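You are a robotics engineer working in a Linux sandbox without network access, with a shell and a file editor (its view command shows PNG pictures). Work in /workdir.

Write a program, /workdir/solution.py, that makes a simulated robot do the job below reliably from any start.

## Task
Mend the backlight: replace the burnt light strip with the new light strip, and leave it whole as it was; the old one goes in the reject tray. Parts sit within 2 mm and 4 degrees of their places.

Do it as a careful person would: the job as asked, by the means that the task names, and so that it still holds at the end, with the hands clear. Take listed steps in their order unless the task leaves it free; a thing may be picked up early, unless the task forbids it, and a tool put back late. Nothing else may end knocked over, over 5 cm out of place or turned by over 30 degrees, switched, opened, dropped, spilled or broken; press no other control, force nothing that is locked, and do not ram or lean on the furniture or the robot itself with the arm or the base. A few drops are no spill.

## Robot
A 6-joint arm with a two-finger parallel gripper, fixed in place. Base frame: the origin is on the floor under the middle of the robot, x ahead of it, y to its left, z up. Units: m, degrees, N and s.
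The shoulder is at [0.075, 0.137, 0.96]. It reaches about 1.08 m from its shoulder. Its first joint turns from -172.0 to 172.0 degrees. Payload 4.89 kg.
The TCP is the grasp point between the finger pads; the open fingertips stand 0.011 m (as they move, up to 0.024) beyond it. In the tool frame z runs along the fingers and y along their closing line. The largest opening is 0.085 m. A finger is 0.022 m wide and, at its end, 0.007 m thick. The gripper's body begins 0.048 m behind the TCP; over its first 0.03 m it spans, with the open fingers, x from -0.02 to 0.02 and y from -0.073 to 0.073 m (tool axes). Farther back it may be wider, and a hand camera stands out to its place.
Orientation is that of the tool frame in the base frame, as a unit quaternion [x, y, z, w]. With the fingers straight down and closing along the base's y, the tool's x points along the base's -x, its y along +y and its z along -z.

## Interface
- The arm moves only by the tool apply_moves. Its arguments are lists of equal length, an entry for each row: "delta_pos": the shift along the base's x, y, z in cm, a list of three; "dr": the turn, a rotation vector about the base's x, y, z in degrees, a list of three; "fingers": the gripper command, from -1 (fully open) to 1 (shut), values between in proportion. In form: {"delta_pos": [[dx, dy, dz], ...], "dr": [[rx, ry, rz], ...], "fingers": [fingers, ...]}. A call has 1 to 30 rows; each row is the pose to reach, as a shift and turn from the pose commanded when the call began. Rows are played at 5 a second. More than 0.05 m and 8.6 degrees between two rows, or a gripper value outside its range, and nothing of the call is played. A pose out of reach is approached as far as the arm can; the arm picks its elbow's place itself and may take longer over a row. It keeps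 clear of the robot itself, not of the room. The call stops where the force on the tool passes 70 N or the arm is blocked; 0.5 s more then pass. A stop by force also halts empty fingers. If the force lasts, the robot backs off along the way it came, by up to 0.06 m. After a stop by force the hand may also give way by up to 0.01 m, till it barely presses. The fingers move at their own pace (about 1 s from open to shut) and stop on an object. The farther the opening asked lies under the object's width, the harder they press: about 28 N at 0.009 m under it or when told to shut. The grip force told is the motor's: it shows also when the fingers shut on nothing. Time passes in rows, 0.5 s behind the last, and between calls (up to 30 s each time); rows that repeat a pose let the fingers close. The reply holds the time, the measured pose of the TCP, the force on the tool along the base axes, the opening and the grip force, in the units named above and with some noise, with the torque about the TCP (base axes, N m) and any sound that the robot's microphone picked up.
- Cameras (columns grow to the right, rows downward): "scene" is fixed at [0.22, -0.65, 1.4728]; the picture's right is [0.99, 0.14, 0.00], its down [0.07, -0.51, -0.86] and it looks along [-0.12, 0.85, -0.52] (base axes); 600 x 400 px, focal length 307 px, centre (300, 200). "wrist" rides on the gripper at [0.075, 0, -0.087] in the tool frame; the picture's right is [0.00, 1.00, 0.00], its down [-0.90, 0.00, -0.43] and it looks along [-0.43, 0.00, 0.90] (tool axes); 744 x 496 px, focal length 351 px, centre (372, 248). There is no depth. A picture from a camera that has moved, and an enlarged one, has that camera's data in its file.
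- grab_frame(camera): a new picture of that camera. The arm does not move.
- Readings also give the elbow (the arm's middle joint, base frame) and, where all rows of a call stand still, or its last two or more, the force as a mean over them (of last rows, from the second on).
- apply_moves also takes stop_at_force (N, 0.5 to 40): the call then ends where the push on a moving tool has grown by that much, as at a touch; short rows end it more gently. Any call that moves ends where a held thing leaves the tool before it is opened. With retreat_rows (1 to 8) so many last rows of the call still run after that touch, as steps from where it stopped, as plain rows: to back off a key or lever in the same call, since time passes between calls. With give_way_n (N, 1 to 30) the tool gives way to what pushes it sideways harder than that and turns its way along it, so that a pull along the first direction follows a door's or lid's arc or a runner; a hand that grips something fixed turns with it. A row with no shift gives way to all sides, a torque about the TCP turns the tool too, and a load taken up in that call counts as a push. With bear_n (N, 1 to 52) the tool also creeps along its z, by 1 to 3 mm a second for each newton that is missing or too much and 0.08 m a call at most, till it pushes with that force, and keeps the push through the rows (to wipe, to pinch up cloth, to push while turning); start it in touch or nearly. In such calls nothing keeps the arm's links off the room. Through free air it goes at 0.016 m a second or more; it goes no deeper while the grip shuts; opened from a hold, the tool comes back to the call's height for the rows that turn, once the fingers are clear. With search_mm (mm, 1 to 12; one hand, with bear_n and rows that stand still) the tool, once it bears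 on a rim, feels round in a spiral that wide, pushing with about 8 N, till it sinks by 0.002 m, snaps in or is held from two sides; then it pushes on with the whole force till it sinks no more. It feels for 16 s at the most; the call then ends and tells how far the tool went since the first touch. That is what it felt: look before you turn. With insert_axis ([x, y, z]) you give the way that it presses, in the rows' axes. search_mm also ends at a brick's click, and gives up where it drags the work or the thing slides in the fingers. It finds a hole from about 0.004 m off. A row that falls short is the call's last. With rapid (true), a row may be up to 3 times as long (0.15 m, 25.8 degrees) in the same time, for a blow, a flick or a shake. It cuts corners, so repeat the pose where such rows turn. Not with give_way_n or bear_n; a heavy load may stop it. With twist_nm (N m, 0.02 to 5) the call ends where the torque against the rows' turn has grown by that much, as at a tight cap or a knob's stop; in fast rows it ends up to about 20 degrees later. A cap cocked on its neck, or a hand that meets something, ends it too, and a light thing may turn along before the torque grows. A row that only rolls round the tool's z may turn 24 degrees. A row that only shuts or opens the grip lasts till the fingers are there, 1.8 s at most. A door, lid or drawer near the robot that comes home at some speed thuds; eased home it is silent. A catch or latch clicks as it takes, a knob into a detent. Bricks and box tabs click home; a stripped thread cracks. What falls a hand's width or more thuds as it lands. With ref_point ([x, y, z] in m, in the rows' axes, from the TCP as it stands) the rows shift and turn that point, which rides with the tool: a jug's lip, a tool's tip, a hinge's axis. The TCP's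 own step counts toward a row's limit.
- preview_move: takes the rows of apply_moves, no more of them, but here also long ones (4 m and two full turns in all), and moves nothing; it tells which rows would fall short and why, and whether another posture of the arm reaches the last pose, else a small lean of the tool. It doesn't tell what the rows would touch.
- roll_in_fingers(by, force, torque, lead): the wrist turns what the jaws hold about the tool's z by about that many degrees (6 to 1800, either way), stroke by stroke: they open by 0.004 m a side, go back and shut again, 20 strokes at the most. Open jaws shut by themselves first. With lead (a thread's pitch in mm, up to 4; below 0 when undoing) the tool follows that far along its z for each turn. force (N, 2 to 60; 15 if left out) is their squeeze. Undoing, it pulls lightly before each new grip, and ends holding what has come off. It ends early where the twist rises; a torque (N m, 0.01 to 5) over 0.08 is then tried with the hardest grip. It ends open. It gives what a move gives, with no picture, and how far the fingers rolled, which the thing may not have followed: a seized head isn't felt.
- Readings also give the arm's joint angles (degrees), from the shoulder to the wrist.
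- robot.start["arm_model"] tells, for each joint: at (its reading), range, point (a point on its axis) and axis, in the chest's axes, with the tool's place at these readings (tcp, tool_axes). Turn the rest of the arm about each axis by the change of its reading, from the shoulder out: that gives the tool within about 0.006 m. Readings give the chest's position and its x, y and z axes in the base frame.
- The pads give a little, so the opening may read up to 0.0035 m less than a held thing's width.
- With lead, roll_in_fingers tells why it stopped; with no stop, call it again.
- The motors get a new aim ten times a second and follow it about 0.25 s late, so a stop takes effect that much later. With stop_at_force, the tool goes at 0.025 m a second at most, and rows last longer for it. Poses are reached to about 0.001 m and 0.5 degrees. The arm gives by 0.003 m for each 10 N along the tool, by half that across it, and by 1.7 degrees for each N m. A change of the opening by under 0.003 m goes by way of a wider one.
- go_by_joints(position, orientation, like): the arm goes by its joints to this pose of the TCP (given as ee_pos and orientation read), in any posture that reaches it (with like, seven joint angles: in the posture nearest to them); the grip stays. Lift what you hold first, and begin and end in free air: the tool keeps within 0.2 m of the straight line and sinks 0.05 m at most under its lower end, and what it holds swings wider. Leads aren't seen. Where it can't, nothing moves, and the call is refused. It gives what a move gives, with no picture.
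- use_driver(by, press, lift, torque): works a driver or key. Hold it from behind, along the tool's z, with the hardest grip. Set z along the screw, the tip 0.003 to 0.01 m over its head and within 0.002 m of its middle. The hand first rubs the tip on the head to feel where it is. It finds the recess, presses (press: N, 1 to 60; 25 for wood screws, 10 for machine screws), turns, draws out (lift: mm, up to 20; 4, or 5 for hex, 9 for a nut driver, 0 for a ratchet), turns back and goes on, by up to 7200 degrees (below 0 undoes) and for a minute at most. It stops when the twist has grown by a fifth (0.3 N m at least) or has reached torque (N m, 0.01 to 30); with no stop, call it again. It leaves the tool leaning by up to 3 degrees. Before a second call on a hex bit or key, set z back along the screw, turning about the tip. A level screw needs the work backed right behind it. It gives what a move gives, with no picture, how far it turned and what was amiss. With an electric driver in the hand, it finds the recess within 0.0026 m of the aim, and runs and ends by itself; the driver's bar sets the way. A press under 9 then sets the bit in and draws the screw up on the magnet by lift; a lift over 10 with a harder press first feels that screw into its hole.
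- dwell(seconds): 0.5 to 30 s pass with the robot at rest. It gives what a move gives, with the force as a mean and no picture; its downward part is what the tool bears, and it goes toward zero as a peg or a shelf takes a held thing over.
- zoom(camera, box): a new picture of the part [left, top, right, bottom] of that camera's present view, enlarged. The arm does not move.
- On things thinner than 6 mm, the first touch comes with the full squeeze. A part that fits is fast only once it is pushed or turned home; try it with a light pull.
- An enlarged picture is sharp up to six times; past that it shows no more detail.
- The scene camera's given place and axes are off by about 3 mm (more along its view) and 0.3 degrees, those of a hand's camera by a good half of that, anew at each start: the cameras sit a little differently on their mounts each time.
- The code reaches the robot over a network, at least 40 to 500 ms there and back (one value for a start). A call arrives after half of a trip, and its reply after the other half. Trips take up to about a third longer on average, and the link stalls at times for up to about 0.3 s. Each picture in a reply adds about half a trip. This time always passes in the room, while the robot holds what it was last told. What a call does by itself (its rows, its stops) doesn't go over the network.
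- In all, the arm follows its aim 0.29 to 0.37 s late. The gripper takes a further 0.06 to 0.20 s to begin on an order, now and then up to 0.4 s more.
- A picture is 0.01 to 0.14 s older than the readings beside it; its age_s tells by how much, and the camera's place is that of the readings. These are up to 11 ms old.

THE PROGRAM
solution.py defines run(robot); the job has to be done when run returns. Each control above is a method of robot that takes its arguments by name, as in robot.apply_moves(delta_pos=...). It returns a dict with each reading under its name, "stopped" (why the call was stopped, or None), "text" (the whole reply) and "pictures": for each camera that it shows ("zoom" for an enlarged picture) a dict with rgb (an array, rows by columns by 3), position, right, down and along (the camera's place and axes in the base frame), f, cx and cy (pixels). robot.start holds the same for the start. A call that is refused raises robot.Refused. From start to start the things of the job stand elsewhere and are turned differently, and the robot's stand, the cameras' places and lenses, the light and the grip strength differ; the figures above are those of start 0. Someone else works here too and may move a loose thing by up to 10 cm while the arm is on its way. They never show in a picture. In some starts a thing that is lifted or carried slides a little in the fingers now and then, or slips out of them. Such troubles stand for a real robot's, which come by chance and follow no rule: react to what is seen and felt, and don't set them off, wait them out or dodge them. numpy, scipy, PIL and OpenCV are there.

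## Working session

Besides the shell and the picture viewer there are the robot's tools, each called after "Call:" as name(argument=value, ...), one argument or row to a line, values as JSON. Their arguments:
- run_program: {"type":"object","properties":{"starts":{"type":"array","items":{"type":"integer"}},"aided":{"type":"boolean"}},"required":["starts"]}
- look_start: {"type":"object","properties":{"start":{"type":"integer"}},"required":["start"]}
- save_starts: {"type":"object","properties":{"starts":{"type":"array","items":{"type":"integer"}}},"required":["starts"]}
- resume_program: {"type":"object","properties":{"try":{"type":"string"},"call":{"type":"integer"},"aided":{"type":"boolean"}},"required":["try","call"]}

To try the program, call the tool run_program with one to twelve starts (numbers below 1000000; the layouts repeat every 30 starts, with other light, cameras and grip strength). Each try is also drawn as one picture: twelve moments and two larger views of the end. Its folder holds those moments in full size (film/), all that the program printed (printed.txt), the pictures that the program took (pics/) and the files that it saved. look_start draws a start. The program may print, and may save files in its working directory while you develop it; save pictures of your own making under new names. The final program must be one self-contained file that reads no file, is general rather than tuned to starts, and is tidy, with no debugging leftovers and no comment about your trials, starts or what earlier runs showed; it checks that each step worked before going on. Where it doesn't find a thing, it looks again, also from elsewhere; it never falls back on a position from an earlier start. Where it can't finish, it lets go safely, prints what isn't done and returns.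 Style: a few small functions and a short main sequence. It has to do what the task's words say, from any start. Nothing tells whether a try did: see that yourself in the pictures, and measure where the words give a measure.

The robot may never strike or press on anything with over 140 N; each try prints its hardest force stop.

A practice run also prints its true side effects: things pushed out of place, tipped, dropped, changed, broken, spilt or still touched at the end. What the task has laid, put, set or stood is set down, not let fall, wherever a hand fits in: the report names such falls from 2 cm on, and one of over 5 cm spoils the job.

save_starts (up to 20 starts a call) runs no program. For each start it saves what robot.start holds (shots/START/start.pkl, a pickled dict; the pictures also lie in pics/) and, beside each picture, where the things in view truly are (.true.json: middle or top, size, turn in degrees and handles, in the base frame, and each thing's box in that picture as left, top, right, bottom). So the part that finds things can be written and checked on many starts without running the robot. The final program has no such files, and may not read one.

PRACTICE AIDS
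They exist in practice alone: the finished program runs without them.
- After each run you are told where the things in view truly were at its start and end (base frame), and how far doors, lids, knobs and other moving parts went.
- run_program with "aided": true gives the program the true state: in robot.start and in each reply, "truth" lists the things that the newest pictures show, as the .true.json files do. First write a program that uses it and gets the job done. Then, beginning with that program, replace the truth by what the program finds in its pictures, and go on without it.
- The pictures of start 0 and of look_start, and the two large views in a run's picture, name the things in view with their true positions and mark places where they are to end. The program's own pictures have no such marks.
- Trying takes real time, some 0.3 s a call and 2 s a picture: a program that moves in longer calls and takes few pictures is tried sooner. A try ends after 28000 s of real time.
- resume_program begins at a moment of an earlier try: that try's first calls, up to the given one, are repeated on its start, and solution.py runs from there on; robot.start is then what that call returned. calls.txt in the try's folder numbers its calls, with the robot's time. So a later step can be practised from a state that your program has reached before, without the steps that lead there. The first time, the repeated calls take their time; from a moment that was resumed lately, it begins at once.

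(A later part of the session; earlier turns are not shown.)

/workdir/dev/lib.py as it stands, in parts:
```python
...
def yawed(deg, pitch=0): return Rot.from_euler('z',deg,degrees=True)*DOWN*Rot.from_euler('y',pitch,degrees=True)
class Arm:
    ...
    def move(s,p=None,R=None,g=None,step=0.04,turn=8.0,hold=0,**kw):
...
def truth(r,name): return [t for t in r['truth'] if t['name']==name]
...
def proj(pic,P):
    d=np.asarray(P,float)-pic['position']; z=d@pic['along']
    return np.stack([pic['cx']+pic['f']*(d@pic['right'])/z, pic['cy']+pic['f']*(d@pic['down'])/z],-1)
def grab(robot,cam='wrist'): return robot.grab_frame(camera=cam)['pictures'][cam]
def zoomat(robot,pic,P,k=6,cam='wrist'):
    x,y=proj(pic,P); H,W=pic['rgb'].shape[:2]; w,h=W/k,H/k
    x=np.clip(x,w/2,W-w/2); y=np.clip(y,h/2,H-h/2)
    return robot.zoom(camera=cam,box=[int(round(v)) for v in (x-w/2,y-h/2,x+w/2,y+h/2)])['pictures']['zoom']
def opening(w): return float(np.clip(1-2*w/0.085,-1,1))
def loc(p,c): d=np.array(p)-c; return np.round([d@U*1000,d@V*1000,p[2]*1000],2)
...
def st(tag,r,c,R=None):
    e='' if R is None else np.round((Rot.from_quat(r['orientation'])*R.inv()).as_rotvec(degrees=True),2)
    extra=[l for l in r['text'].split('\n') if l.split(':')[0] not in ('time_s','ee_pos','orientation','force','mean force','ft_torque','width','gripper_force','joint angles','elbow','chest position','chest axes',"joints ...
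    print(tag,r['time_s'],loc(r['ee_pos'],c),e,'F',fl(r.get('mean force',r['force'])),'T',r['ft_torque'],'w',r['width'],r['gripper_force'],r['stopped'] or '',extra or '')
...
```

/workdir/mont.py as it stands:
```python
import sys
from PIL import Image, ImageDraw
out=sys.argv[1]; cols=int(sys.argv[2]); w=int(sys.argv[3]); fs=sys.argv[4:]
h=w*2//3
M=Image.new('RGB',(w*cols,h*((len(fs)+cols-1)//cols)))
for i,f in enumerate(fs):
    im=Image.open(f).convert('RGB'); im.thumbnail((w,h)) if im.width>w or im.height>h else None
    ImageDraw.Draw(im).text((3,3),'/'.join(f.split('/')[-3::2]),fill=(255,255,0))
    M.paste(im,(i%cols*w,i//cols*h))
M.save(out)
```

View /tmp/a.png

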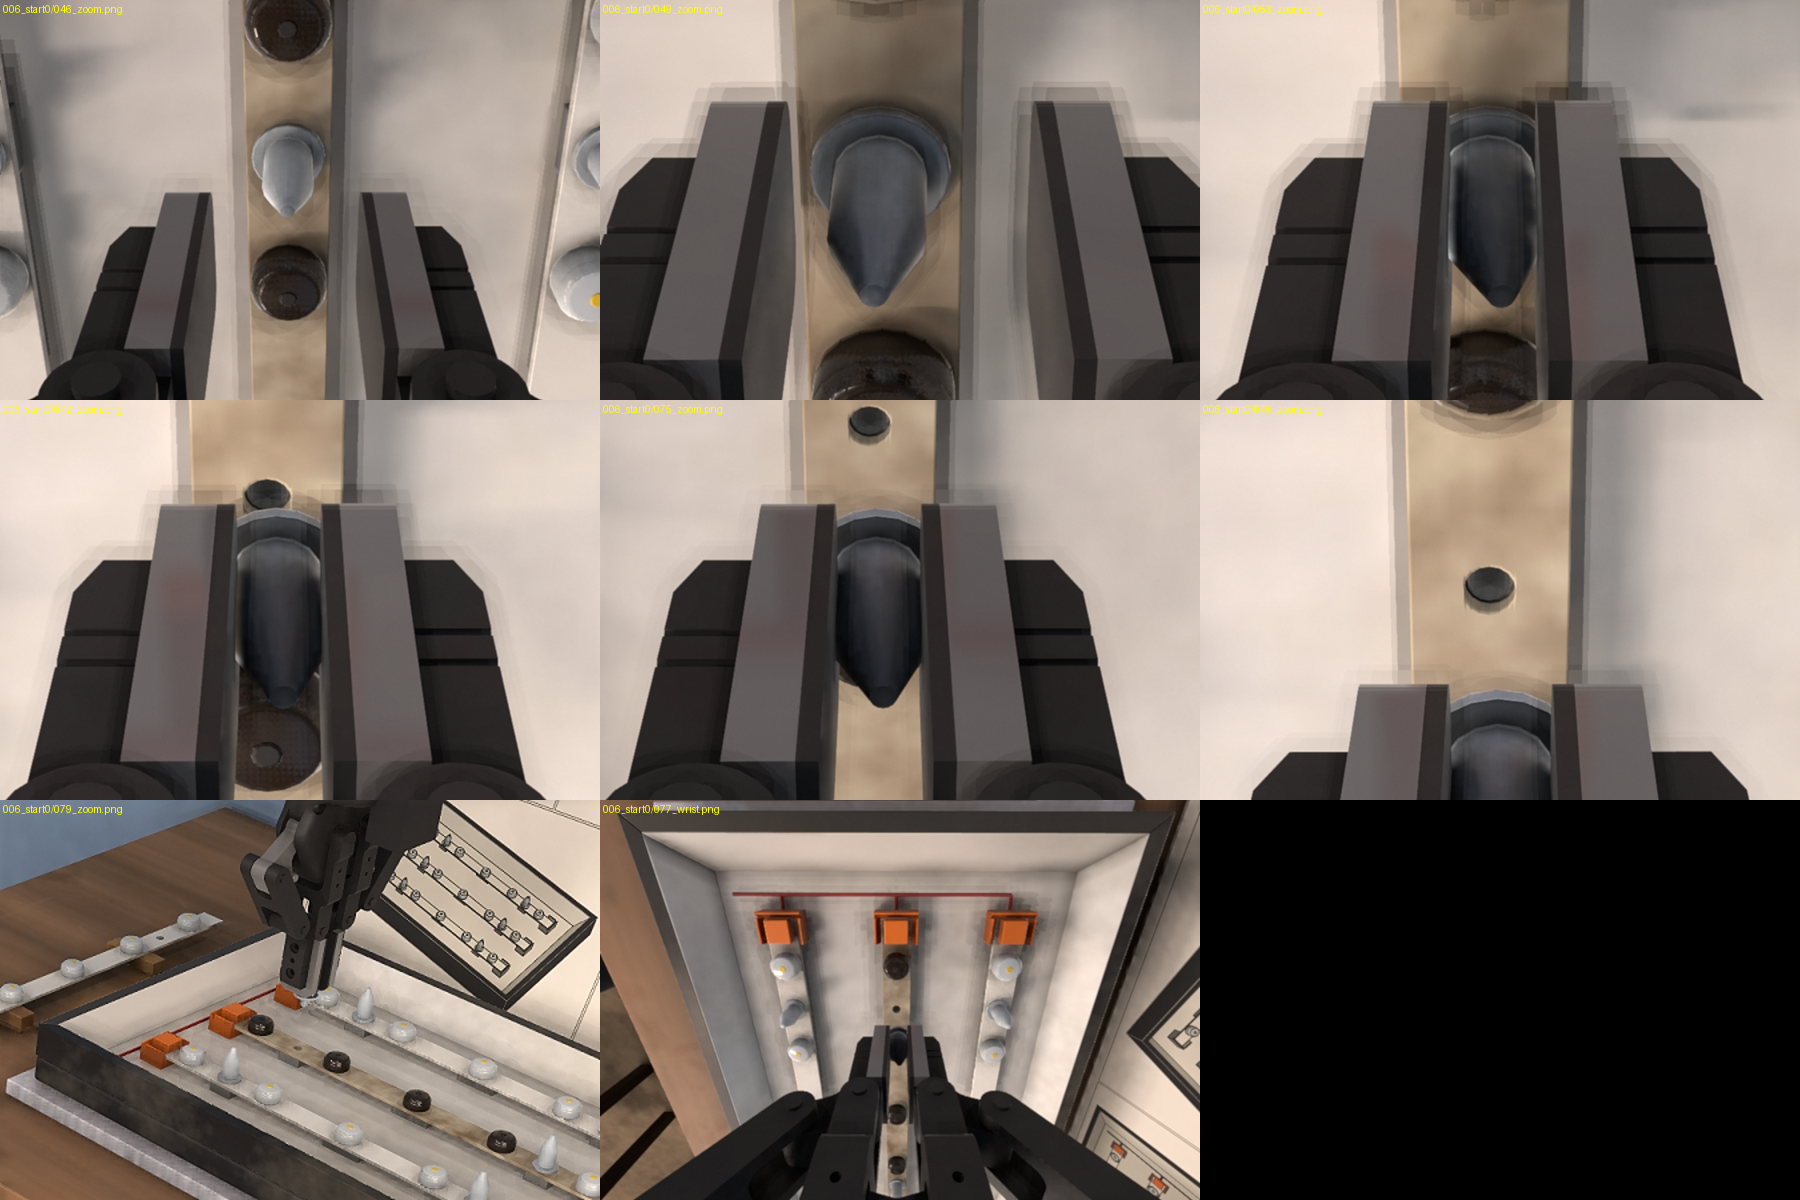

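```bash
cd /workdir; sed -i '1a np.set_printoptions(suppress=True,linewidth=200)' dev/lib.py; cat > dev/e4.py <<'E'
def run(robot):
    a=Arm(robot)
    c=np.array([0.5197,0.5906,0.0])
    R=yawed(-45)
    def er(tag,r):
        e=np.array(r['ee_pos'])-a.p
        print(f'{tag:12s}',r['time_s'],np.round([e@U*1e3,e@V*1e3,e[2]*1e3],1),np.round((Rot.from_quat(r['orientation'])*a.R.inv()).as_rotvec(degrees=True),2),r['joint angles'])
    er('go',a.move(c+0.92*Z,R,g=opening(0.022),hold=2))
    p=c-0.0825*U
    er('go',a.move(p+0.87*Z,R,hold=2))
    er('hold10',a.move(hold=10))
    er('dn10',a.move(a.p-0.01*Z,hold=2))
    er('hold10',a.move(hold=10))
    er('hold10',a.move(hold=10))
    for i in range(4): er('dn2',a.move(a.p-0.002*Z,hold=0))
    er('dn10slow',a.move(a.p-0.01*Z,step=0.002,hold=0))
    er('dn10slow',a.move(a.p-0.01*Z,step=0.001,hold=0))
    er('up30',a.move(a.p+0.03*Z,hold=0))
    er('up10slow',a.move(a.p+0.01*Z,step=0.001,hold=0))
    er('dn20 4',a.move(a.p-0.02*Z,step=0.004,hold=0))
    er('dn20 4',a.move(a.p-0.02*Z,step=0.004,hold=0))
    er('up40',a.move(a.p+0.04*Z,step=0.01,hold=0))
    er('dn20 4 F',a.move(a.p-0.02*Z,step=0.004,hold=0,stop_at_force=5))
    er('dn10 1 F',a.move(a.p-0.01*Z,step=0.001,hold=0,stop_at_force=5))
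    er('dn5 .5 F',a.move(a.p-0.005*Z,step=0.0005,hold=0,stop_at_force=5))
    for d,n in ((U,'u'),(V,'v'),(Z,'z')):
        for s in (1,-1):
            for i in range(6): er(f'{n}{s*.5}',a.move(a.p+s*0.0005*d,hold=0))
E
cat dev/lib.py dev/e4.py > solution.py
```

```text
(no output)
```

Call:
run_program(
  starts=[0],
  aided=true,
)

```text
start 0: the program ran to its end; ended at 70 s after 56 calls; force stops 0; side effects: none; picture: runs/007_start0/film.png
truly, at the start (base frame, m): light strip middle [0.477, 0.548, 0.779], turned -45.0 degrees; new light strip middle [0.339, 0.771, 0.757], turned 45.0 degrees; light strip middle [0.562, 0.633, 0.779], turned -45.0 degrees; support pin middle [0.536, 0.49, 0.783], turned -45.0 degrees; burnt light strip middle [0.52, 0.591, 0.779], turned -45.0 degrees; reject tray top [0.753, 0.399, 0.744], turned -44.0 degrees; green plug middle [0.741, 0.204, 0.745], turned -45.0 degrees; yellow plug middle [0.773, 0.172, 0.745], turned -45.0 degrees; red plug middle [0.805, 0.14, 0.745], turned -45.0 degrees
truly, at the end (base frame, m): light strip middle [0.477, 0.548, 0.779], turned -45.0 degrees; new light strip middle [0.339, 0.771, 0.757], turned 45.0 degrees; light strip middle [0.562, 0.633, 0.779], turned -45.0 degrees; support pin middle [0.419, 0.606, 0.783], turned -45.0 degrees; support pin middle [0.461, 0.649, 0.783], turned -45.0 degrees; support pin middle [0.578, 0.532, 0.783], turned -45.0 degrees; support pin middle [0.504, 0.691, 0.783], turned -45.0 degrees; burnt light strip middle [0.52, 0.591, 0.779], turned -45.0 degrees; reject tray top [0.753, 0.399, 0.744], turned -44.0 degrees; backlight panel middle [0.52, 0.591, 0.769], turned -45.0 degrees; leaflet middle [0.677,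 0.757, 0.883], turned -45.0 degrees; reject tray middle [0.753, 0.399, 0.753], turned -44.0 degrees
 0.08] [48.1, 45.3, 0.0, 72.1, 117.4, 90.1, 93.0]
u-0.5        49.8 [-1.3 -0.4 -0.6] [-0.19 -0.17  0.08] [48.3, 45.4, 0.0, 71.8, 117.3, 90.2, 93.1]
v0.5         50.7 [-1.2 -0.7 -0.6] [-0.04 -0.11  0.08] [48.3, 45.4, 0.0, 71.8, 117.3, 90.1, 93.1]
v0.5         51.5 [-0.4 -0.4 -0.5] [-0.04 -0.11  0.08] [48.2, 45.5, 0.0, 71.7, 117.2, 90.1, 93.1]
v0.5         52.3 [-0.8  0.3  0.7] [-0.04 -0.11  0.08] [48.2, 45.6, 0.0, 71.3, 117.0, 90.1, 93.1]
v0.5         53.2 [-0.9 -0.2  0.7] [-0.04 -0.11  0.08] [48.2, 45.6, 0.0, 71.3, 117.0, 90.1, 93.1]
v0.5         54.0 [-0.7 -0.8 -0.5] [-0.04 -0.11  0.08] [48.2, 45.7, 0.0, 71.4, 117.1, 90.1, 93.1]
v0.5         54.9 [-1.   0.3  0.5] [-0.04 -0.11  0.08] [48.3, 45.8, 0.0, 71.0, 116.8, 90.1, 93.1]
v-0.5        55.7 [-1.   0.7  0.4] [-0.04 -0.11  0.08] [48.3, 45.8, 0.0, 71.0, 116.8, 90.1, 93.1]
v-0.5        56.5 [-0.2  0.5  0.4] [-0.04 -0.11  0.08] [48.2, 45.7, 0.0, 71.2, 116.9, 90.1, 93.0]
v-0.5        57.4 [-0.2  1.   0.4] [-0.04 -0.11  0.08] [48.2, 45.7, 0.0, 71.2, 116.9, 90.1, 93.0]
v-0.5        58.2 [-0.8  0.7  0.5] [-0.04 -0.11  0.08] [48.2, 45.6, 0.0, 71.4, 117.0, 90.1, 93.1]
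v-0.5        59.0 [-0.5 -0.2  0.5] [-0.04 -0.11  0.08] [48.2, 45.4, 0.0, 71.7, 117.1, 90.1, 93.1]
v-0.5        59.9 [ 0.3 -0.1  0.8] [-0.04 -0.11  0.08] [48.2, 45.3, 0.0, 71.9, 117.2, 90.1, 93.0]
z0.5         60.7 [ 0.2 -0.1  1.2] [-0.04 -0.11  0.08] [48.2, 45.3, 0.0, 71.8, 117.1, 90.1, 93.0]
z0.5         61.5 [ 0.2 -0.4  1.6] [-0.04 -0.11  0.08] [48.2, 45.2, 0.0, 71.8, 117.0, 90.1, 93.0]
z0.5         62.4 [-1.2 -0.6  1. ] [-0.04 -0.11  0.08] [48.3, 45.2, 0.0, 71.8, 117.0, 90.2, 93.1]
z0.5         63.2 [-1.1 -0.6  0.5] [-0.04 -0.11  0.08] [48.3, 45.2, 0.0, 71.8, 117.0, 90.1, 93.1]
z0.5         64.1 [-0.3  0.4  0. ] [-0.04 -0.11  0.08] [48.2, 45.3, 0.0, 71.6, 116.9, 90.1, 93.1]
z0.5         64.9 [ 0.5 -0.4  0.5] [-0.04 -0.11  0.08] [48.2, 45.1, 0.0, 71.8, 116.9, 90.1, 93.0]
z-0.5        65.7 [ 0.5 -0.4  0.1] [-0.04 -0.11  0.08] [48.2, 45.2, 0.0, 71.8, 117.0, 90.1, 93.0]
z-0.5        66.6 [ 0.7 -0.2 -0.5] [-0.04 -0.11  0.08] [48.2, 45.3, 0.0, 71.8, 117.1, 90.1, 93.0]
z-0.5        67.4 [ 0.7 -0.2  0. ] [-0.04 -0.11  0.08] [48.2, 45.3, 0.0, 71.9, 117.1, 90.1, 93.0]
z-0.5        68.2 [ 1.5 -0.9 -0.6] [-0.04 -0.11  0.08] [48.1, 45.2, 0.0, 72.1, 117.3, 90.1, 92.9]
z-0.5        69.1 [ 0.5 -0.3 -0.2] [-0.04 -0.11  0.08] [48.2, 45.3, 0.0, 71.9, 117.2, 90.1, 93.0]
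z-0.5        69.9 [ 0.5 -0.2  0.3] [-0.04 -0.11  0.08] [48.2, 45.3, 0.0, 71.9, 117.2, 90.1, 93.0]
```

```bash
cd /workdir; head -34 runs/007_start0/printed.txt
```

```text
go           3.8 [-1.8  1.5 -2.2] [-0.04 -0.11  0.08] [42.0, 39.1, 0.0, 70.2, 109.4, 90.1, 86.8]
go           5.5 [-2.1 -0.8 -0.5] [-0.04 -0.11  0.18] [48.4, 43.4, 0.0, 70.3, 113.7, 90.1, 93.2]
hold10       8.3 [-1.9 -0.8 -0.5] [-0.04 -0.11  0.18] [48.3, 43.4, 0.0, 70.3, 113.7, 90.1, 93.2]
dn10         9.6 [-0.5 -0.6 -0.4] [-0.04 -0.11  0.08] [48.2, 43.9, 0.0, 70.8, 114.8, 90.1, 93.1]
hold10       12.4 [-0.5 -0.6 -0.4] [-0.04 -0.11  0.08] [48.2, 43.9, 0.0, 70.8, 114.8, 90.1, 93.1]
hold10       15.2 [-0.5 -0.6 -0.4] [-0.04 -0.11  0.08] [48.2, 43.9, 0.0, 70.8, 114.8, 90.1, 93.1]
dn2          16.1 [-1.3 -0.1 -0.5] [-0.04 -0.11  0.08] [48.3, 44.2, 0.0, 70.7, 114.9, 90.1, 93.2]
dn2          16.9 [-1.3  0.1 -0.4] [-0.04 -0.11  0.08] [48.3, 44.3, 0.0, 70.9, 115.1, 90.1, 93.2]
dn2          17.8 [-1.4 -0.2 -0.5] [-0.04 -0.11  0.08] [48.3, 44.4, 0.0, 71.0, 115.4, 90.1, 93.2]
dn2          18.6 [-1.4  0.2 -0.4] [-0.04 -0.11  0.08] [48.3, 44.5, 0.0, 71.1, 115.6, 90.1, 93.2]
dn10slow     20.4 [ 0.3  0.1 -0.4] [-0.04 -0.11  0.08] [48.2, 45.1, 0.0, 71.6, 116.7, 90.1, 93.0]
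dn10slow     23.3 [ 1.  -0.  -0.3] [-0.04 -0.11  0.08] [48.1, 45.7, 0.0, 72.1, 117.8, 90.1, 93.0]
up30         24.1 [ 2.4 -2.8 -0.9] [-0.04 -0.11  0.08] [48.0, 43.5, 0.0, 71.5, 115.0, 90.1, 92.9]
up10slow     26.9 [ 0.6 -0.   0.2] [-0.04 -0.11  0.08] [48.2, 43.3, 0.0, 70.1, 113.3, 90.1, 93.0]
dn20 4       28.8 [ 0.7 -0.4  0.6] [-0.04 -0.11  0.08] [48.1, 44.4, 0.0, 71.2, 115.6, 90.1, 93.0]
dn20 4       30.6 [0.1 0.6 0.7] [-0.04 -0.11  0.08] [48.2, 45.8, 0.0, 71.8, 117.7, 90.1, 93.0]
up40         32.2 [0.2 0.6 1.8] [-0.04 -0.11  0.08] [48.2, 43.2, 0.0, 69.8, 113.1, 90.1, 93.0]
dn20 4 F     34.1 [-0.2  0.1 -0.1] [-0.04 -0.11  0.23] [48.2, 44.5, 0.0, 71.1, 115.6, 90.1, 93.1]
dn10 1 F     36.9 [ 0.1 -0.1  0.7] [-0.04 -0.11  0.08] [48.2, 45.0, 0.0, 71.6, 116.7, 90.1, 93.0]
dn5 .5 F     39.8 [ 0.3 -0.4  0.6] [-0.04 -0.11  0.08] [48.2, 45.3, 0.0, 71.9, 117.2, 90.1, 93.0]
u0.5         40.6 [0.4 0.6 0.5] [-0.04 -0.11  0.08] [48.1, 45.4, 0.0, 71.7, 117.1, 90.1, 93.0]
u0.5         41.4 [ 0.8 -0.2  0.7] [-0.04 -0.11  0.08] [48.1, 45.3, 0.0, 71.9, 117.3, 90.1, 92.9]
u0.5         42.3 [ 0.2 -0.3  0.7] [-0.04 -0.11  0.08] [48.1, 45.3, 0.0, 71.9, 117.2, 90.1, 92.9]
u0.5         43.1 [ 0.5 -0.8  0.7] [-0.04 -0.11  0.08] [48.0, 45.2, 0.0, 72.1, 117.3, 90.1, 92.9]
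u0.5         44.0 [-0.  -0.8  0.7] [-0.04 -0.11  0.08] [48.0, 45.2, 0.0, 72.1, 117.3, 90.1, 92.9]
u0.5         44.8 [ 0.4 -0.1  0.4] [-0.04 -0.11  0.08] [48.0, 45.3, 0.0, 72.0, 117.3, 90.1, 92.8]
u-0.5        45.6 [ 0.7  0.1 -0.5] [-0.04 -0.11  0.08] [48.0, 45.4, 0.0, 72.0, 117.4, 90.1, 92.8]
u-0.5        46.5 [ 0.5 -0.6 -0.7] [-0.04 -0.11  0.08] [48.0, 45.3, 0.0, 72.2, 117.5, 90.1, 92.9]
u-0.5        47.3 [ 0.2 -0.2 -0.4] [-0.04 -0.11  0.08] [48.1, 45.4, 0.0, 72.0, 117.3, 90.1, 92.9]
u-0.5        48.1 [-0.  -0.9 -0.3] [-0.04 -0.11  0.08] [48.1, 45.3, 0.0, 72.1, 117.4, 90.1, 93.0]
u-0.5        49.0 [ 0.5 -0.9 -0.3] [-0.04 -0.11  0.08] [48.1, 45.3, 0.0, 72.1, 117.4, 90.1, 93.0]
u-0.5        49.8 [-1.3 -0.4 -0.6] [-0.19 -0.17  0.08] [48.3, 45.4, 0.0, 71.8, 117.3, 90.2, 93.1]
v0.5         50.7 [-1.2 -0.7 -0.6] [-0.04 -0.11  0.08] [48.3, 45.4, 0.0, 71.8, 117.3, 90.1, 93.1]
v0.5         51.5 [-0.4 -0.4 -0.5] [-0.04 -0.11  0.08] [48.2, 45.5, 0.0, 71.7, 117.2, 90.1, 93.1]
```

```bash
cd /workdir; tail -8 runs/006_start0/calls.txt; cat > dev/e5.py <<'E'
def run(robot):
    a=Arm(robot); a.g=1
    c=np.array([0.5197,0.5906,0.0])
    R=yawed(-45); a.R=R
    a.move(a.p+0.03*Z,step=0.01)
    p=c-0.33*U-0.05*V
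    a.move(p+0.86*Z,step=0.02)
    r=a.move(p+0.785*Z,step=0.008,hold=2); st('above',r,c,R)
    r=a.move(p+0.77*Z,step=0.0006,stop_at_force=2); st('touch',r,c,R)
    r=robot.dwell(seconds=1); st('dw',r,c,R)
    r=robot.grab_frame(camera='wrist'); print(truth(r,'support pin'))
    r=a.move(g=opening(0.025),hold=5); st('open',r,c,R)
    r=robot.grab_frame(camera='wrist'); print(truth(r,'support pin'))
    r=a.move(a.p+0.04*Z,step=0.005); st('up',r,c,R)
    r=robot.grab_frame(camera='wrist'); print(truth(r,'support pin'))
    zoomat(robot,r['pictures']['wrist'],p+0.75*Z)
    a.move(p+0.83*Z-0.05*V,yawed(45,0),g=-1)
    a.move(p+0.79*Z-0.05*V,yawed(45,-45),hold=3)
    r=robot.grab_frame(camera='wrist'); print(truth(r,'support pin'))
    zoomat(robot,r['pictures']['wrist'],p+0.752*Z,5)
    r=robot.dwell(seconds=20)
    r=robot.grab_frame(camera='wrist'); print(truth(r,'support pin'))
    zoomat(robot,r['pictures']['wrist'],p+0.746*Z,8)
E
cat dev/lib.py dev/e5.py > solution.py
```

```text
59 72.5 s zoom
60 73.8 s apply_moves
61 73.8 s grab_frame
62 73.9 s zoom
63 74.0 s zoom
64 74.0 s grab_frame
65 74.1 s grab_frame
66 74.2 s zoom
```

Call:
resume_program(
  try="runs/006_start0",
  call=60,
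  aided=true,
)

```text
start 0: the program ran to its end; ended at 119 s after 18 calls; force stops 0; side effects: none; picture: runs/008_start0/film.png
truly, at the start (base frame, m): light strip middle [0.477, 0.548, 0.779], turned -45.0 degrees; new light strip middle [0.339, 0.771, 0.757], turned 45.0 degrees; light strip middle [0.562, 0.633, 0.779], turned -45.0 degrees; support pin middle [0.536, 0.49, 0.783], turned -45.0 degrees; burnt light strip middle [0.52, 0.591, 0.779], turned -45.0 degrees; reject tray top [0.753, 0.399, 0.744], turned -44.0 degrees; green plug middle [0.741, 0.204, 0.745], turned -45.0 degrees; yellow plug middle [0.773, 0.172, 0.745], turned -45.0 degrees; red plug middle [0.805, 0.14, 0.745], turned -45.0 degrees
truly, at the end (base frame, m): light strip middle [0.478, 0.549, 0.779], turned -45.0 degrees; new light strip middle [0.339, 0.771, 0.757], turned 45.0 degrees; light strip middle [0.563, 0.633, 0.779], turned -45.0 degrees; support pin middle [0.248, 0.799, 0.746], turned 63.0 degrees; support pin middle [0.505, 0.692, 0.783], turned -45.0 degrees; burnt light strip middle [0.52, 0.591, 0.779], turned -45.0 degrees; reject tray top [0.753, 0.399, 0.744], turned -44.0 degrees; backlight panel middle [0.52, 0.591, 0.769], turned -45.0 degrees
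above 81.5 [-329.58  -49.71  785.8 ] [ 0.09  0.21 -0.03] F [ 0.1  0.  -0.3] T [0.0, 0.03, 0.0] w 0.0089 27.7  
touch 85.9 [-328.1   -50.06  776.5 ] [ 0.09  0.21 -0.03] F [ 0.6 -0.4  0. ] T [0.03, 0.01, 0.01] w 0.0089 28.6 stopped in row 19: the force on the tool changed by as much as was asked; the commanded pose now lies on the row's line, as far along as the tool got ["stopped in row 19: the force on the tool changed by as much as was asked; the commanded pose now lies on the row's line, as far along as the tool got"]
dw 87.4 [-328.1   -50.06  776.5 ] [ 0.09  0.21 -0.03] F [-0.1 -0.1  0.1] T [0.05, 0.0, -0.01] w 0.0089 27.8  
[{'name': 'support pin', 'centre': [0.253, 0.787, 0.754], 'size': [0.014, 0.014, 0.027], 'yaw': -39.0, 'tilt': 1, 'foot_top_z': [0.74, 0.767]}]
open 89.7 [-328.1   -50.06  776.5 ] [ 0.09  0.21 -0.03] F [0.1 0.1 0. ] T [0.0, -0.04, 0.01] w 0.025 0.0  
[{'name': 'support pin', 'centre': [0.248, 0.799, 0.746], 'size': [0.014, 0.014, 0.027], 'yaw': 56.0, 'tilt': 100, 'foot_top_z': [0.736, 0.756]}]
up 92.3 [-328.52  -48.93  816.9 ] [ 0.09  0.21 -0.03] F [ 0.4 -0.3  0. ] T [0.02, 0.0, 0.02] w 0.025 0.1  
[{'name': 'support pin', 'centre': [0.248, 0.799, 0.746], 'size': [0.014, 0.014, 0.027], 'yaw': 63.0, 'tilt': 102, 'foot_top_z': [0.735, 0.756]}]
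[{'name': 'support pin', 'centre': [0.248, 0.799, 0.746], 'size': [0.014, 0.014, 0.027], 'yaw': 63.0, 'tilt': 102, 'foot_top_z': [0.735, 0.756]}, {'name': 'support pin', 'centre': [0.505, 0.692, 0.783], 'size': [0.014, 0.014, 0.027], 'yaw': -45.0, 'tilt': 0, 'foot_top_z': [0.769, 0.796]}]
[{'name': 'support pin', 'centre': [0.248, 0.799, 0.746], 'size': [0.014, 0.014, 0.027], 'yaw': 63.0, 'tilt': 102, 'foot_top_z': [0.735, 0.756]}, {'name': 'support pin', 'centre': [0.505, 0.692, 0.783], 'size': [0.014, 0.014, 0.027], 'yaw': -45.0, 'tilt': 0, 'foot_top_z': [0.769, 0.796]}]
```

```bash
cd /workdir; z=(runs/008_start0/pics/*zoom.png); w=(runs/008_start0/pics/*wrist.png); python3 mont.py /tmp/a.png 2 600 ${z[@]: -3} ${w[-1]}
```

```text
(no output)
```

View /tmp/a.png

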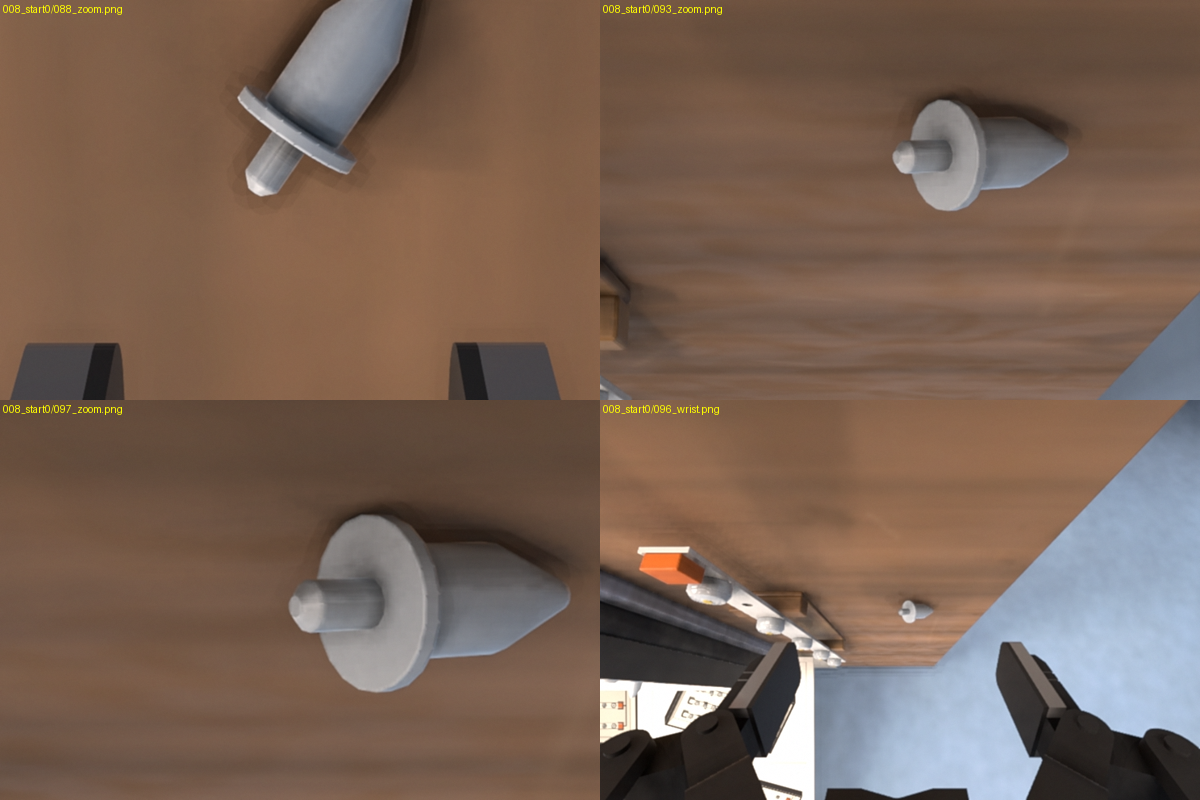

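```bash
cd /workdir; cat > dev/io_.py <<'E'
import json,glob,numpy as np,cv2
from PIL import Image
np.set_printoptions(suppress=True,linewidth=200)
def load(f):
    d=json.load(open(f.replace('.png','.json')))
    d={k:(np.array(v) if isinstance(v,list) else v) for k,v in d.items()}
    d['rgb']=np.array(Image.open(f).convert('RGB')); d['file']=f
    return d
def pics(run,kind='wrist'): return [load(f) for f in sorted(glob.glob(f'/workdir/runs/{run}/pics/*_{kind}.png'))]
E
cat > dev/ba.py <<'E'
import sys; sys.path.insert(0,'dev')
from io_ import *; from lib import *
from scipy.optimize import least_squares
from scipy import ndimage as ni
P=pics('006_start0')[1:11]
c=np.array([0.5197,0.5906,0])
model=np.array([c+U*u+V*v+Z*0.784 for v in(-.06,0,.06) for u in(-.11,-.055,0,.055,.11)]+[c-0.255*U+V*v+Z*.762 for v in(-.11,-.055,0,.055,.11)])
obs=[]
for k,p in enumerate(P):
    im=p['rgb'].astype(float)+1
    y=(np.minimum(im[...,0],im[...,1])-im[...,2])/im.max(-1)
    for j,(x0,y0) in enumerate(proj(p,model)):
        xi,yi=int(round(x0)),int(round(y0))
        dep=(model[j]-p['position'])@p['along']; r=int(0.004*p['f']/dep)
        if not(r+8<xi<744-r-8 and r+8<yi<496-r-8): continue
        yy=ni.gaussian_filter(y,r/4)-ni.gaussian_filter(y,r/2)
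        w=yy[yi-r:yi+r+1,xi-r:xi+r+1]; iy,ix=np.unravel_index(w.argmax(),w.shape)
        if w.max()<0.08: continue
        xi+=ix-r; yi+=iy-r; r=int(r*.7)+1
        w=y[yi-r:yi+r+1,xi-r:xi+r+1]; w=np.clip(w-(w.max()*.3+w.min()*.7),0,None)
        cy,cx=ni.center_of_mass(w); obs.append((k,j,xi-r+cx+.5,yi-r+cy+.5))
print(len(obs))
def res(x,dist=True):
    out=[]
    pts=model+x[9:].reshape(-1,3)*1e-3
    for k,j,u,v in obs:
        p=P[k]; A=np.array([p['right'],p['down'],p['along']])
        d=Rot.from_rotvec(x[3:6],degrees=True).apply(A@(pts[j]-p['position'])-x[:3]*1e-3)
        n=d[:2]/d[2]; n=n*(1+x[6]*dist+x[7]*dist*(n@n))
        out+=[p['cx']+p['f']*n[0]-u,p['cy']+p['f']*n[1]-v]
    return np.r_[out,x*1e-3]
for dist in (0,1):
    s=least_squares(res,np.zeros(9+model.size),args=(dist,),loss='soft_l1',f_scale=.3)
    print(s.x[:8].round(4),np.median(abs(s.fun[:2*len(obs)])),np.std(s.fun[:2*len(obs)]))
    if dist==0:
      for j,q in enumerate(model+s.x[9:].reshape(-1,3)*1e-3): print(j,sum(o[1]==j for o in obs),loc(q,c))
E
python3 dev/ba.py
```

```text
89
[ 0.8311  0.2832  0.8573 -0.0721  0.0273 -0.0511 -0.      0.    ] 0.10744583301087118 0.1502386442428926
0 5 [-110.86  -61.63  783.46]
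1 10 [-55.92 -61.53 783.33]
2 10 [ -0.88 -61.46 783.37]
3 10 [ 54.13 -61.37 783.35]
4 6 [109.08 -61.25 783.48]
5 0 [-110.    0.  784.]
6 0 [-55.  -0. 784.]
7 0 [  0.   0. 784.]
8 0 [ 55.  -0. 784.]
9 6 [109.01  -1.27 783.42]
10 5 [-111.14   58.6   783.36]
11 10 [-56.07  58.47 783.46]
12 10 [ -1.06  58.58 783.42]
13 9 [ 53.94  58.68 783.45]
14 6 [108.9   58.66 783.55]
15 0 [-255. -110.  762.]
16 0 [-255.  -55.  762.]
17 0 [-255.   -0.  762.]
18 0 [-255.   55.  762.]
19 2 [-252.9   105.8   763.89]
[ 0.8494  0.352   0.9136 -0.0903  0.0326 -0.0584 -0.001   0.0006] 0.10756997603192531 0.14853626329011918
```

```bash
cd /workdir; cat > /tmp/t.py <<'E'
import sys,re; sys.path.insert(0,'dev')
from io_ import *; from lib import *
import pickle
P=pics('006_start0')[1:11]
c=np.array([0.5197,0.5906,0])
L=[l for l in open('runs/006_start0/printed.txt') if l.startswith(' dw')]
views=((-45,0),(0,0),(45,0),(45,-25),(45,20),(135,0),(135,20),(45,0),(-45,20),(-45,-20))
for p,l,v in zip(P,L,views):
    g=re.findall(r'\[(.*?)\]',l)
    e=np.array(g[0].split(),float)*1e-3; ee=c+e[0]*U+e[1]*V+e[2]*Z
    R=Rot.from_rotvec(np.array(g[1].split(),float),degrees=True)*yawed(*v)
    d=p['position']-ee
    print(v,(R.inv().apply(d)*1e3).round(2),((d-R.apply([.075,0,-.087]))*1e3).round(2),R.inv().apply(p['along']).round(4),R.inv().apply(p['right']).round(4))
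for s in range(12):
    d=pickle.load(open(f'shots/{s}/start.pkl','rb')); p=d['pictures']['wrist']
    print(s,d['ee_pos'],((p['position']-d['ee_pos'])*1e3).round(1),p['along'],p['right'],((np.array(d['arm_model']['tcp'])+d['chest position']-d['ee_pos'])*1e3).round(1), d['arm_model']['tool_axes'][2])
E
python3 /tmp/t.py
```

```text
(-45, 0) [ 75.97  -1.6  -87.31] [-1.82 -0.45  0.32] [-0.43    0.0028  0.9028] [ 0.0009  1.     -0.0027]
(0, 0) [ 76.67  -0.41 -87.55] [-1.67 -0.41  0.56] [-0.4305  0.0008  0.9026] [ 0.0002  1.     -0.0006]
(45, 0) [ 76.58   0.67 -87.3 ] [-1.59 -0.64  0.3 ] [-0.4306  0.0005  0.9025] [0.0013 1.     0.    ]
(45, -25) [ 76.55   1.01 -87.62] [-1.89 -0.46 -0.08] [-0.4306 -0.0001  0.9025] [0.0001 1.     0.0001]
(45, 20) [ 76.42   1.07 -86.61] [-1.79 -0.28  0.11] [-0.432  -0.0005  0.9019] [0.0014 1.     0.0012]
(135, 0) [ 73.97   1.32 -87.53] [-1.66 -0.21  0.54] [-0.431   0.0004  0.9024] [0.0014 1.     0.0004]
(135, 20) [ 73.9    1.49 -87.69] [-1.95 -0.16  0.27] [-0.4314 -0.001   0.9022] [0.0014 1.     0.0018]
(45, 0) [ 76.6    0.61 -87.16] [-1.56 -0.7   0.16] [-0.4316  0.0013  0.9021] [-0.0001  1.     -0.0014]
(-45, 20) [ 75.96  -1.68 -86.91] [-1.85 -0.53  0.25] [-0.4305  0.0011  0.9026] [ 0.0018  1.     -0.0003]
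(-45, -20) [ 76.15  -1.55 -87.61] [-2.01 -0.19  0.19] [-0.4297  0.0017  0.903 ] [-0.0001  1.     -0.002 ]
0 [0.5542, 0.0819, 1.0877] [-76.8  -0.2  87.3] [ 0.4312  0.0009 -0.9022] [-0.0016  1.      0.0003] [0.2 0.1 0. ] [0.0004, -0.0006, -1.0]
1 [0.5784, 0.1359, 1.0923] [-76.1  -0.7  87.4] [ 0.4309 -0.0003 -0.9025] [-0.0001  1.     -0.0005] [ 0.  -0.1 -0.1] [0.0001, 0.0002, -1.0]
2 [0.1346, 0.4197, 1.0259] [-74.4  -1.   87.3] [ 0.4305 -0.0005 -0.9025] [-0.0009  1.     -0.0009] [0. 0. 0.] [-0.0001, -0.0001, -1.0]
3 [0.5697, 0.1771, 1.0221] [-73.8  -1.   87.2] [ 0.4294 -0.0011 -0.9032] [-0.0007  1.     -0.0017] [ 0.2 -0.1 -0.1] [0.0001, 0.0001, -1.0]
4 [0.2604, 0.5528, 1.0626] [-76.2   0.4  87.3] [ 0.4299 -0.0011 -0.9029] [-0.0003  1.     -0.0014] [-0.2 -0.2 -0.1] [0.0, 0.0001, -1.0]
5 [0.3783, 0.25, 1.0185] [-73.7   0.8  87.2] [ 0.4297 -0.0008 -0.903 ] [-0.0005  1.     -0.0011] [0.1 0.  0. ] [0.0001, 0.0001, -1.0]
6 [0.5578, -0.0557, 1.0999] [-76.5  -0.6  86.9] [ 0.432   0.0015 -0.9018] [-0.0022  1.      0.0005] [-0.1 -0.4 -0. ] [0.0002, 0.0, -1.0]
7 [0.3824, 0.2522, 1.0192] [-73.5  -0.9  87.2] [ 0.4295 -0.0012 -0.903 ] [ 0.0014  1.     -0.0007] [0.  0.3 0.2] [0.0001, 0.0001, -1.0]
8 [0.1114, 0.4578, 1.0369] [-74.5  -1.1  87.1] [ 0.4297  0.0006 -0.903 ] [-0.0021  1.     -0.0003] [ 0.   0.  -0.3] [0.0, 0.0, -1.0]
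9 [0.2999, 0.4777, 1.0158] [-73.8  -0.5  87.4] [ 0.4301  0.0014 -0.9028] [-0.0009  1.      0.0011] [-0.2 -0.1  0.2] [0.0005, -0.0001, -1.0]
10 [0.4032, 0.3174, 1.0288] [-76.1   0.8  87.1] [ 0.4294 -0.     -0.9031] [0.0009 1.     0.0004] [-0.1 -0.1 -0.1] [-0.0007, 0.0002, -1.0]
11 [0.4538, 0.3721, 1.0748] [-77.   -0.2  87. ] [ 0.4306 -0.0007 -0.9026] [-0.      1.     -0.0008] [-0.2 -0.4 -0.1] [-0.0005, 0.0002, -1.0]
```

```bash
cd /workdir; python3 - <<'E'
s=open('dev/ba.py').read()
s=s.replace("obs=[]\n","""obs=[]
import re
L=[l for l in open('runs/006_start0/printed.txt') if l.startswith(' dw')]
CAM=Rot.from_matrix(np.array([[0,1,0],[-.9026,0,-.4305],[-.4305,0,.9026]]).T)
for p,l in zip(P,L):
    g=re.findall(r'\\[(.*?)\\]',l)
    e=np.array(g[0].split(),float)*1e-3; ee=c+e[0]*U+e[1]*V+e[2]*Z
    R=Rot.from_matrix(np.array([p['right'],p['down'],p['along']]).T)*CAM.inv()
    print(((p['position']-ee-R.apply([.075,0,-.087]))*1e3).round(2))
    p['position']=ee+R.apply([.075,0,-.087])
""")
exec(s)
E
```

```text
[-1.64 -0.2   0.28]
[-1.67 -0.33  0.56]
[-1.65 -0.57  0.31]
[-1.88 -0.46 -0.06]
[-1.67 -0.16  0.18]
[-1.76 -0.23  0.58]
[-1.99 -0.04  0.31]
[-1.57 -0.54  0.25]
[-1.74 -0.41  0.24]
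[-1.93 -0.04  0.09]
88
[ 0.7828  0.4502 -0.1507 -0.0551  0.0206 -0.0675  0.      0.    ] 0.10601850318619199 0.20532951379806189
0 4 [-110.55  -60.26  783.14]
1 10 [-55.09 -60.25 783.62]
2 10 [  0.12 -60.17 783.56]
3 10 [ 55.36 -60.1  783.53]
4 6 [110.42 -59.96 783.63]
5 0 [-110.    0.  784.]
6 0 [-55.  -0. 784.]
7 0 [  0.   0. 784.]
8 0 [ 55.  -0. 784.]
9 6 [110.35   0.18 783.78]
10 5 [-110.42   60.09  783.74]
11 10 [-55.17  60.06 783.8 ]
12 10 [ -0.    60.18 783.74]
13 9 [ 55.15  60.25 783.8 ]
14 6 [110.27  60.27 783.81]
15 0 [-255. -110.  762.]
16 0 [-255.  -55.  762.]
17 0 [-255.   -0.  762.]
18 0 [-255.   55.  762.]
19 2 [-252.58  107.54  764.34]
[ 0.8254  0.5705  0.1141 -0.0879  0.0321 -0.0716 -0.0029  0.001 ] 0.09362107618990834 0.19969591265149145
```

```bash
cd /workdir; cat > dev/e6.py <<'E'
def run(robot):
    a=Arm(robot)
    c=np.array(truth(robot.start,'burnt light strip')[0]['centre']); c[2]=0
    cam=robot.start['pictures']['scene']
    p=np.array([0.55,0.25,1.15])
    d=p-cam['position']; az=np.degrees(np.arctan2(d[1],d[0]))
    for yaw in (az-90,az):
        r=a.move(p,yawed(yaw),g=opening(0.009),hold=6); print(r['ee_pos'],r['orientation'])
        pic=grab(robot,'scene'); zoomat(robot,pic,p+0.08*Z,4,'scene')
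    q=c-0.34*U-0.08*V
    a.move(q+0.95*Z,yawed(60))
    pic=grab(robot)
    for pitch in (0,-15,-30,-40,-45,-50,-55,15,30):
        R=yawed(60,pitch)
        a.move(q+0.80*Z,R,step=0.02)
        a.move(q+(0.772 if pitch>-42 else 0.79)*Z,R,step=0.005,stop_at_force=3)
        r=a.move(q+0.755*Z,R,step=0.0012,stop_at_force=3); 
        r=robot.dwell(seconds=0.6); st(f'pitch {pitch}',r,c,R)
        if pitch==-45: pic=grab(robot,'scene'); zoomat(robot,pic,a.p+0.05*Z,4,'scene')
        a.move(q+0.80*Z,R,step=0.02)
E
cat dev/lib.py dev/e6.py > solution.py
```

```text
(no output)
```

Call:
run_program(
  starts=[3],
  aided=true,
)

```text
start 3: the program ran to its end; ended at 94 s after 55 calls; force stops 0; side effects: none; picture: runs/009_start3/film.png
truly, at the start (base frame, m): light strip middle [0.477, 0.336, 0.779], turned -45.0 degrees; new light strip middle [0.339, 0.559, 0.757], turned 45.0 degrees; light strip middle [0.562, 0.421, 0.779], turned -45.0 degrees; support pin middle [0.536, 0.278, 0.783], turned -45.0 degrees; support pin middle [0.461, 0.437, 0.783], turned -45.0 degrees; support pin middle [0.578, 0.32, 0.783], turned -45.0 degrees; support pin middle [0.504, 0.479, 0.783], turned -45.0 degrees; support pin middle [0.62, 0.362, 0.783], turned -45.0 degrees; burnt light strip middle [0.52, 0.378, 0.779], turned -45.0 degrees; reject tray top [0.772, 0.184, 0.744], turned -58.0 degrees; backlight panel middle [0.52, 0.378, 0.769], turned -45.0 degrees; reject tray middle [0.772, 0.184, 0.753], turned -58.0 degrees; green plug middle [0.741, -0.008, 0.745], turned -45.0 degrees; green loom middle [0.824, 0.074, 0.743]; yellow plug middle [0.773, -0.04, 0.745], turned -45.0 degrees; leaflet middle [0.685, 0.543, 0.883], turned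 -45.0 degrees
truly, at the end (base frame, m): light strip middle [0.477, 0.336, 0.779], turned -45.0 degrees; new light strip middle [0.339, 0.559, 0.757], turned 45.0 degrees; light strip middle [0.562, 0.421, 0.779], turned -45.0 degrees; support pin middle [0.419, 0.394, 0.783], turned -45.0 degrees; support pin middle [0.461, 0.437, 0.783], turned -45.0 degrees; burnt light strip middle [0.52, 0.378, 0.779], turned -45.0 degrees; reject tray top [0.772, 0.184, 0.744], turned -58.0 degrees; backlight panel middle [0.52, 0.378, 0.769], turned -45.0 degrees
[0.551, 0.2513, 1.1501] [0.097, 0.995, -0.001, -0.001]
[0.5495, 0.2502, 1.1497] [-0.633, 0.774, 0.0, -0.001]
pitch 0 20.0 [-339.41  -80.19  764.3 ] [ 0.1   0.06 -0.25] F [0.3 0.1 0.1] T [0.01, -0.04, -0.05] w 0.0084 0.0  
pitch -15 27.7 [-340.33  -80.54  766.2 ] [-0.14 -0.11  0.3 ] F [-0.2 -0.1  0.5] T [0.0, 0.03, -0.01] w 0.0084 0.1  
pitch -30 35.5 [-340.19  -79.13  766.3 ] [ 0.07  0.07 -0.1 ] F [0.1 0.2 0.2] T [0.03, 0.0, 0.01] w 0.0084 0.0  
pitch -40 43.5 [-340.12  -80.04  765.8 ] [-0.15  0.11 -0.15] F [ 0.1 -0.1  0.2] T [0.0, 0.01, 0.0] w 0.0084 0.1  
pitch -45 53.7 [-340.05  -79.69  765.1 ] [-0.15 -0.21  0.18] F [ 0.  -0.1  0. ] T [-0.03, 0.02, -0.04] w 0.0084 0.1  
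pitch -50 64.6 [-339.41  -81.03  763.8 ] [-0.01  0.06 -0.17] F [ 0.1  0.  -0.1] T [0.02, -0.01, 0.01] w 0.0084 0.2  
pitch -55 75.3 [-340.05  -78.7   763.1 ] [0.33 0.22 0.32] F [-0.2  0.2  1. ] T [-0.07, 0.05, -0.01] w 0.0084 0.1  
pitch 15 84.5 [-339.91  -80.4   766.3 ] [ 0.26 -0.39  0.03] F [0.  0.  0.1] T [0.0, 0.0, -0.03] w 0.0084 0.1  
pitch 30 92.3 [-340.4   -80.75  766.5 ] [-0.07  0.21 -0.01] F [0.1 0.2 0.5] T [0.01, 0.01, 0.02] w 0.0084 0.1
```

```bash
cd /workdir; z=(runs/009_start3/pics/*zoom.png); w=(runs/009_start3/pics/*wrist.png); python3 mont.py /tmp/a.png 2 600 ${z[@]} ${w[1]}; cat ${z[0]/png/json}
```

```text
{"position": [0.4, -0.5, 1.3128], "right": [0.9362, -0.3514, 0.0], "down": [-0.1254, -0.3342, -0.9341], "along": [0.3282, 0.8745, -0.357], "f": 1237.3, "cx": 508.0, "cy": 524.0, "age_s": 0.059}
```

View /tmp/a.png

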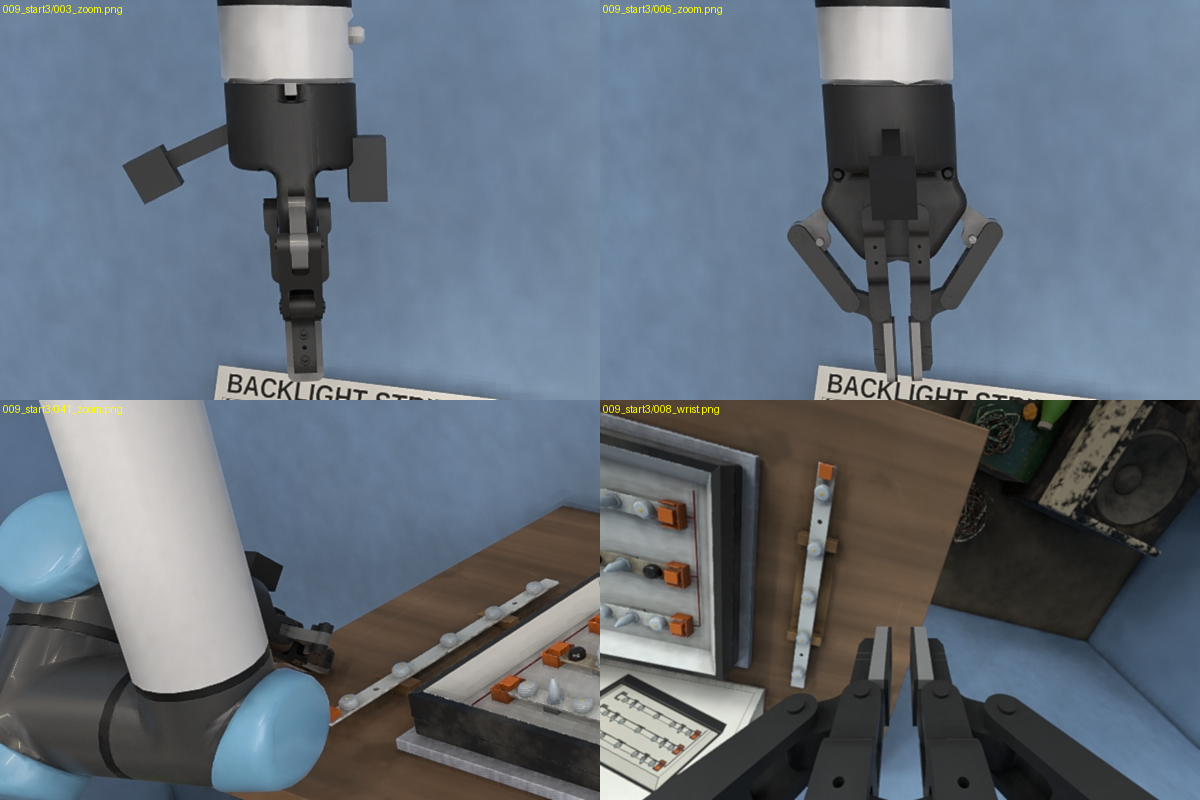

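```bash
cd /workdir; cat > dev/e7.py <<'E'
def run(robot):
    a=Arm(robot)
    c=np.array([0.5197,0.5906,0.0])
    R=yawed(45)
    p=c-0.255*U+0.84*Z
    a.move(p+0.08*Z,R,g=opening(0.022),hold=2)
    rad=p*[1,1,0]/np.linalg.norm(p[:2]); tan=np.cross(Z,rad)
    def e(r): d=(np.array(r['ee_pos'])-a.p)*1e3; return [d@tan,d@rad,d[2]]
    rng=np.random.default_rng(0)
    out={}
    for name,n,dz,step,kw in (('4x1',6,4,4,{}),('4x4',6,4,1,{}),('2x1',6,2,2,{}),('1x1',6,1,1,{}),('4x10',6,4,.4,{}),('4x4F',6,4,1,{'stop_at_force':5}),('0.05',6,.05,1,{}),('.05x10',6,.05,.005,{})):
        L=[]
        for rep in range(5):
            a.move(p+np.r_[rng.uniform(-.03,.03,2),0.02],step=0.02)
            row=[e(a.move(p,step=0.005))]
            for i in range(n): row.append(e(a.move(a.p-dz*1e-3*Z,step=step*1e-3*1.001,**kw)))
            L.append(row)
        L=np.array(L); out[name]=L
        print(name,'rms',np.sqrt((L[:,1:]**2).mean((0,1))).round(2),'last',np.sqrt((L[:,4:]**2).mean((0,1))).round(2),'drms',np.sqrt((np.diff(L[:,1:],axis=1)**2).mean((0,1))).round(2))
        print('  t',L[0,:,0].round(1),L[1,:,0].round(1),L[2,:,0].round(1)); print('  r',L[0,:,1].round(1),L[1,:,1].round(1),L[2,:,1].round(1))
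    np.savez('small.npz',**out)
E
cat dev/lib.py dev/e7.py > solution.py
```

```text
(no output)
```

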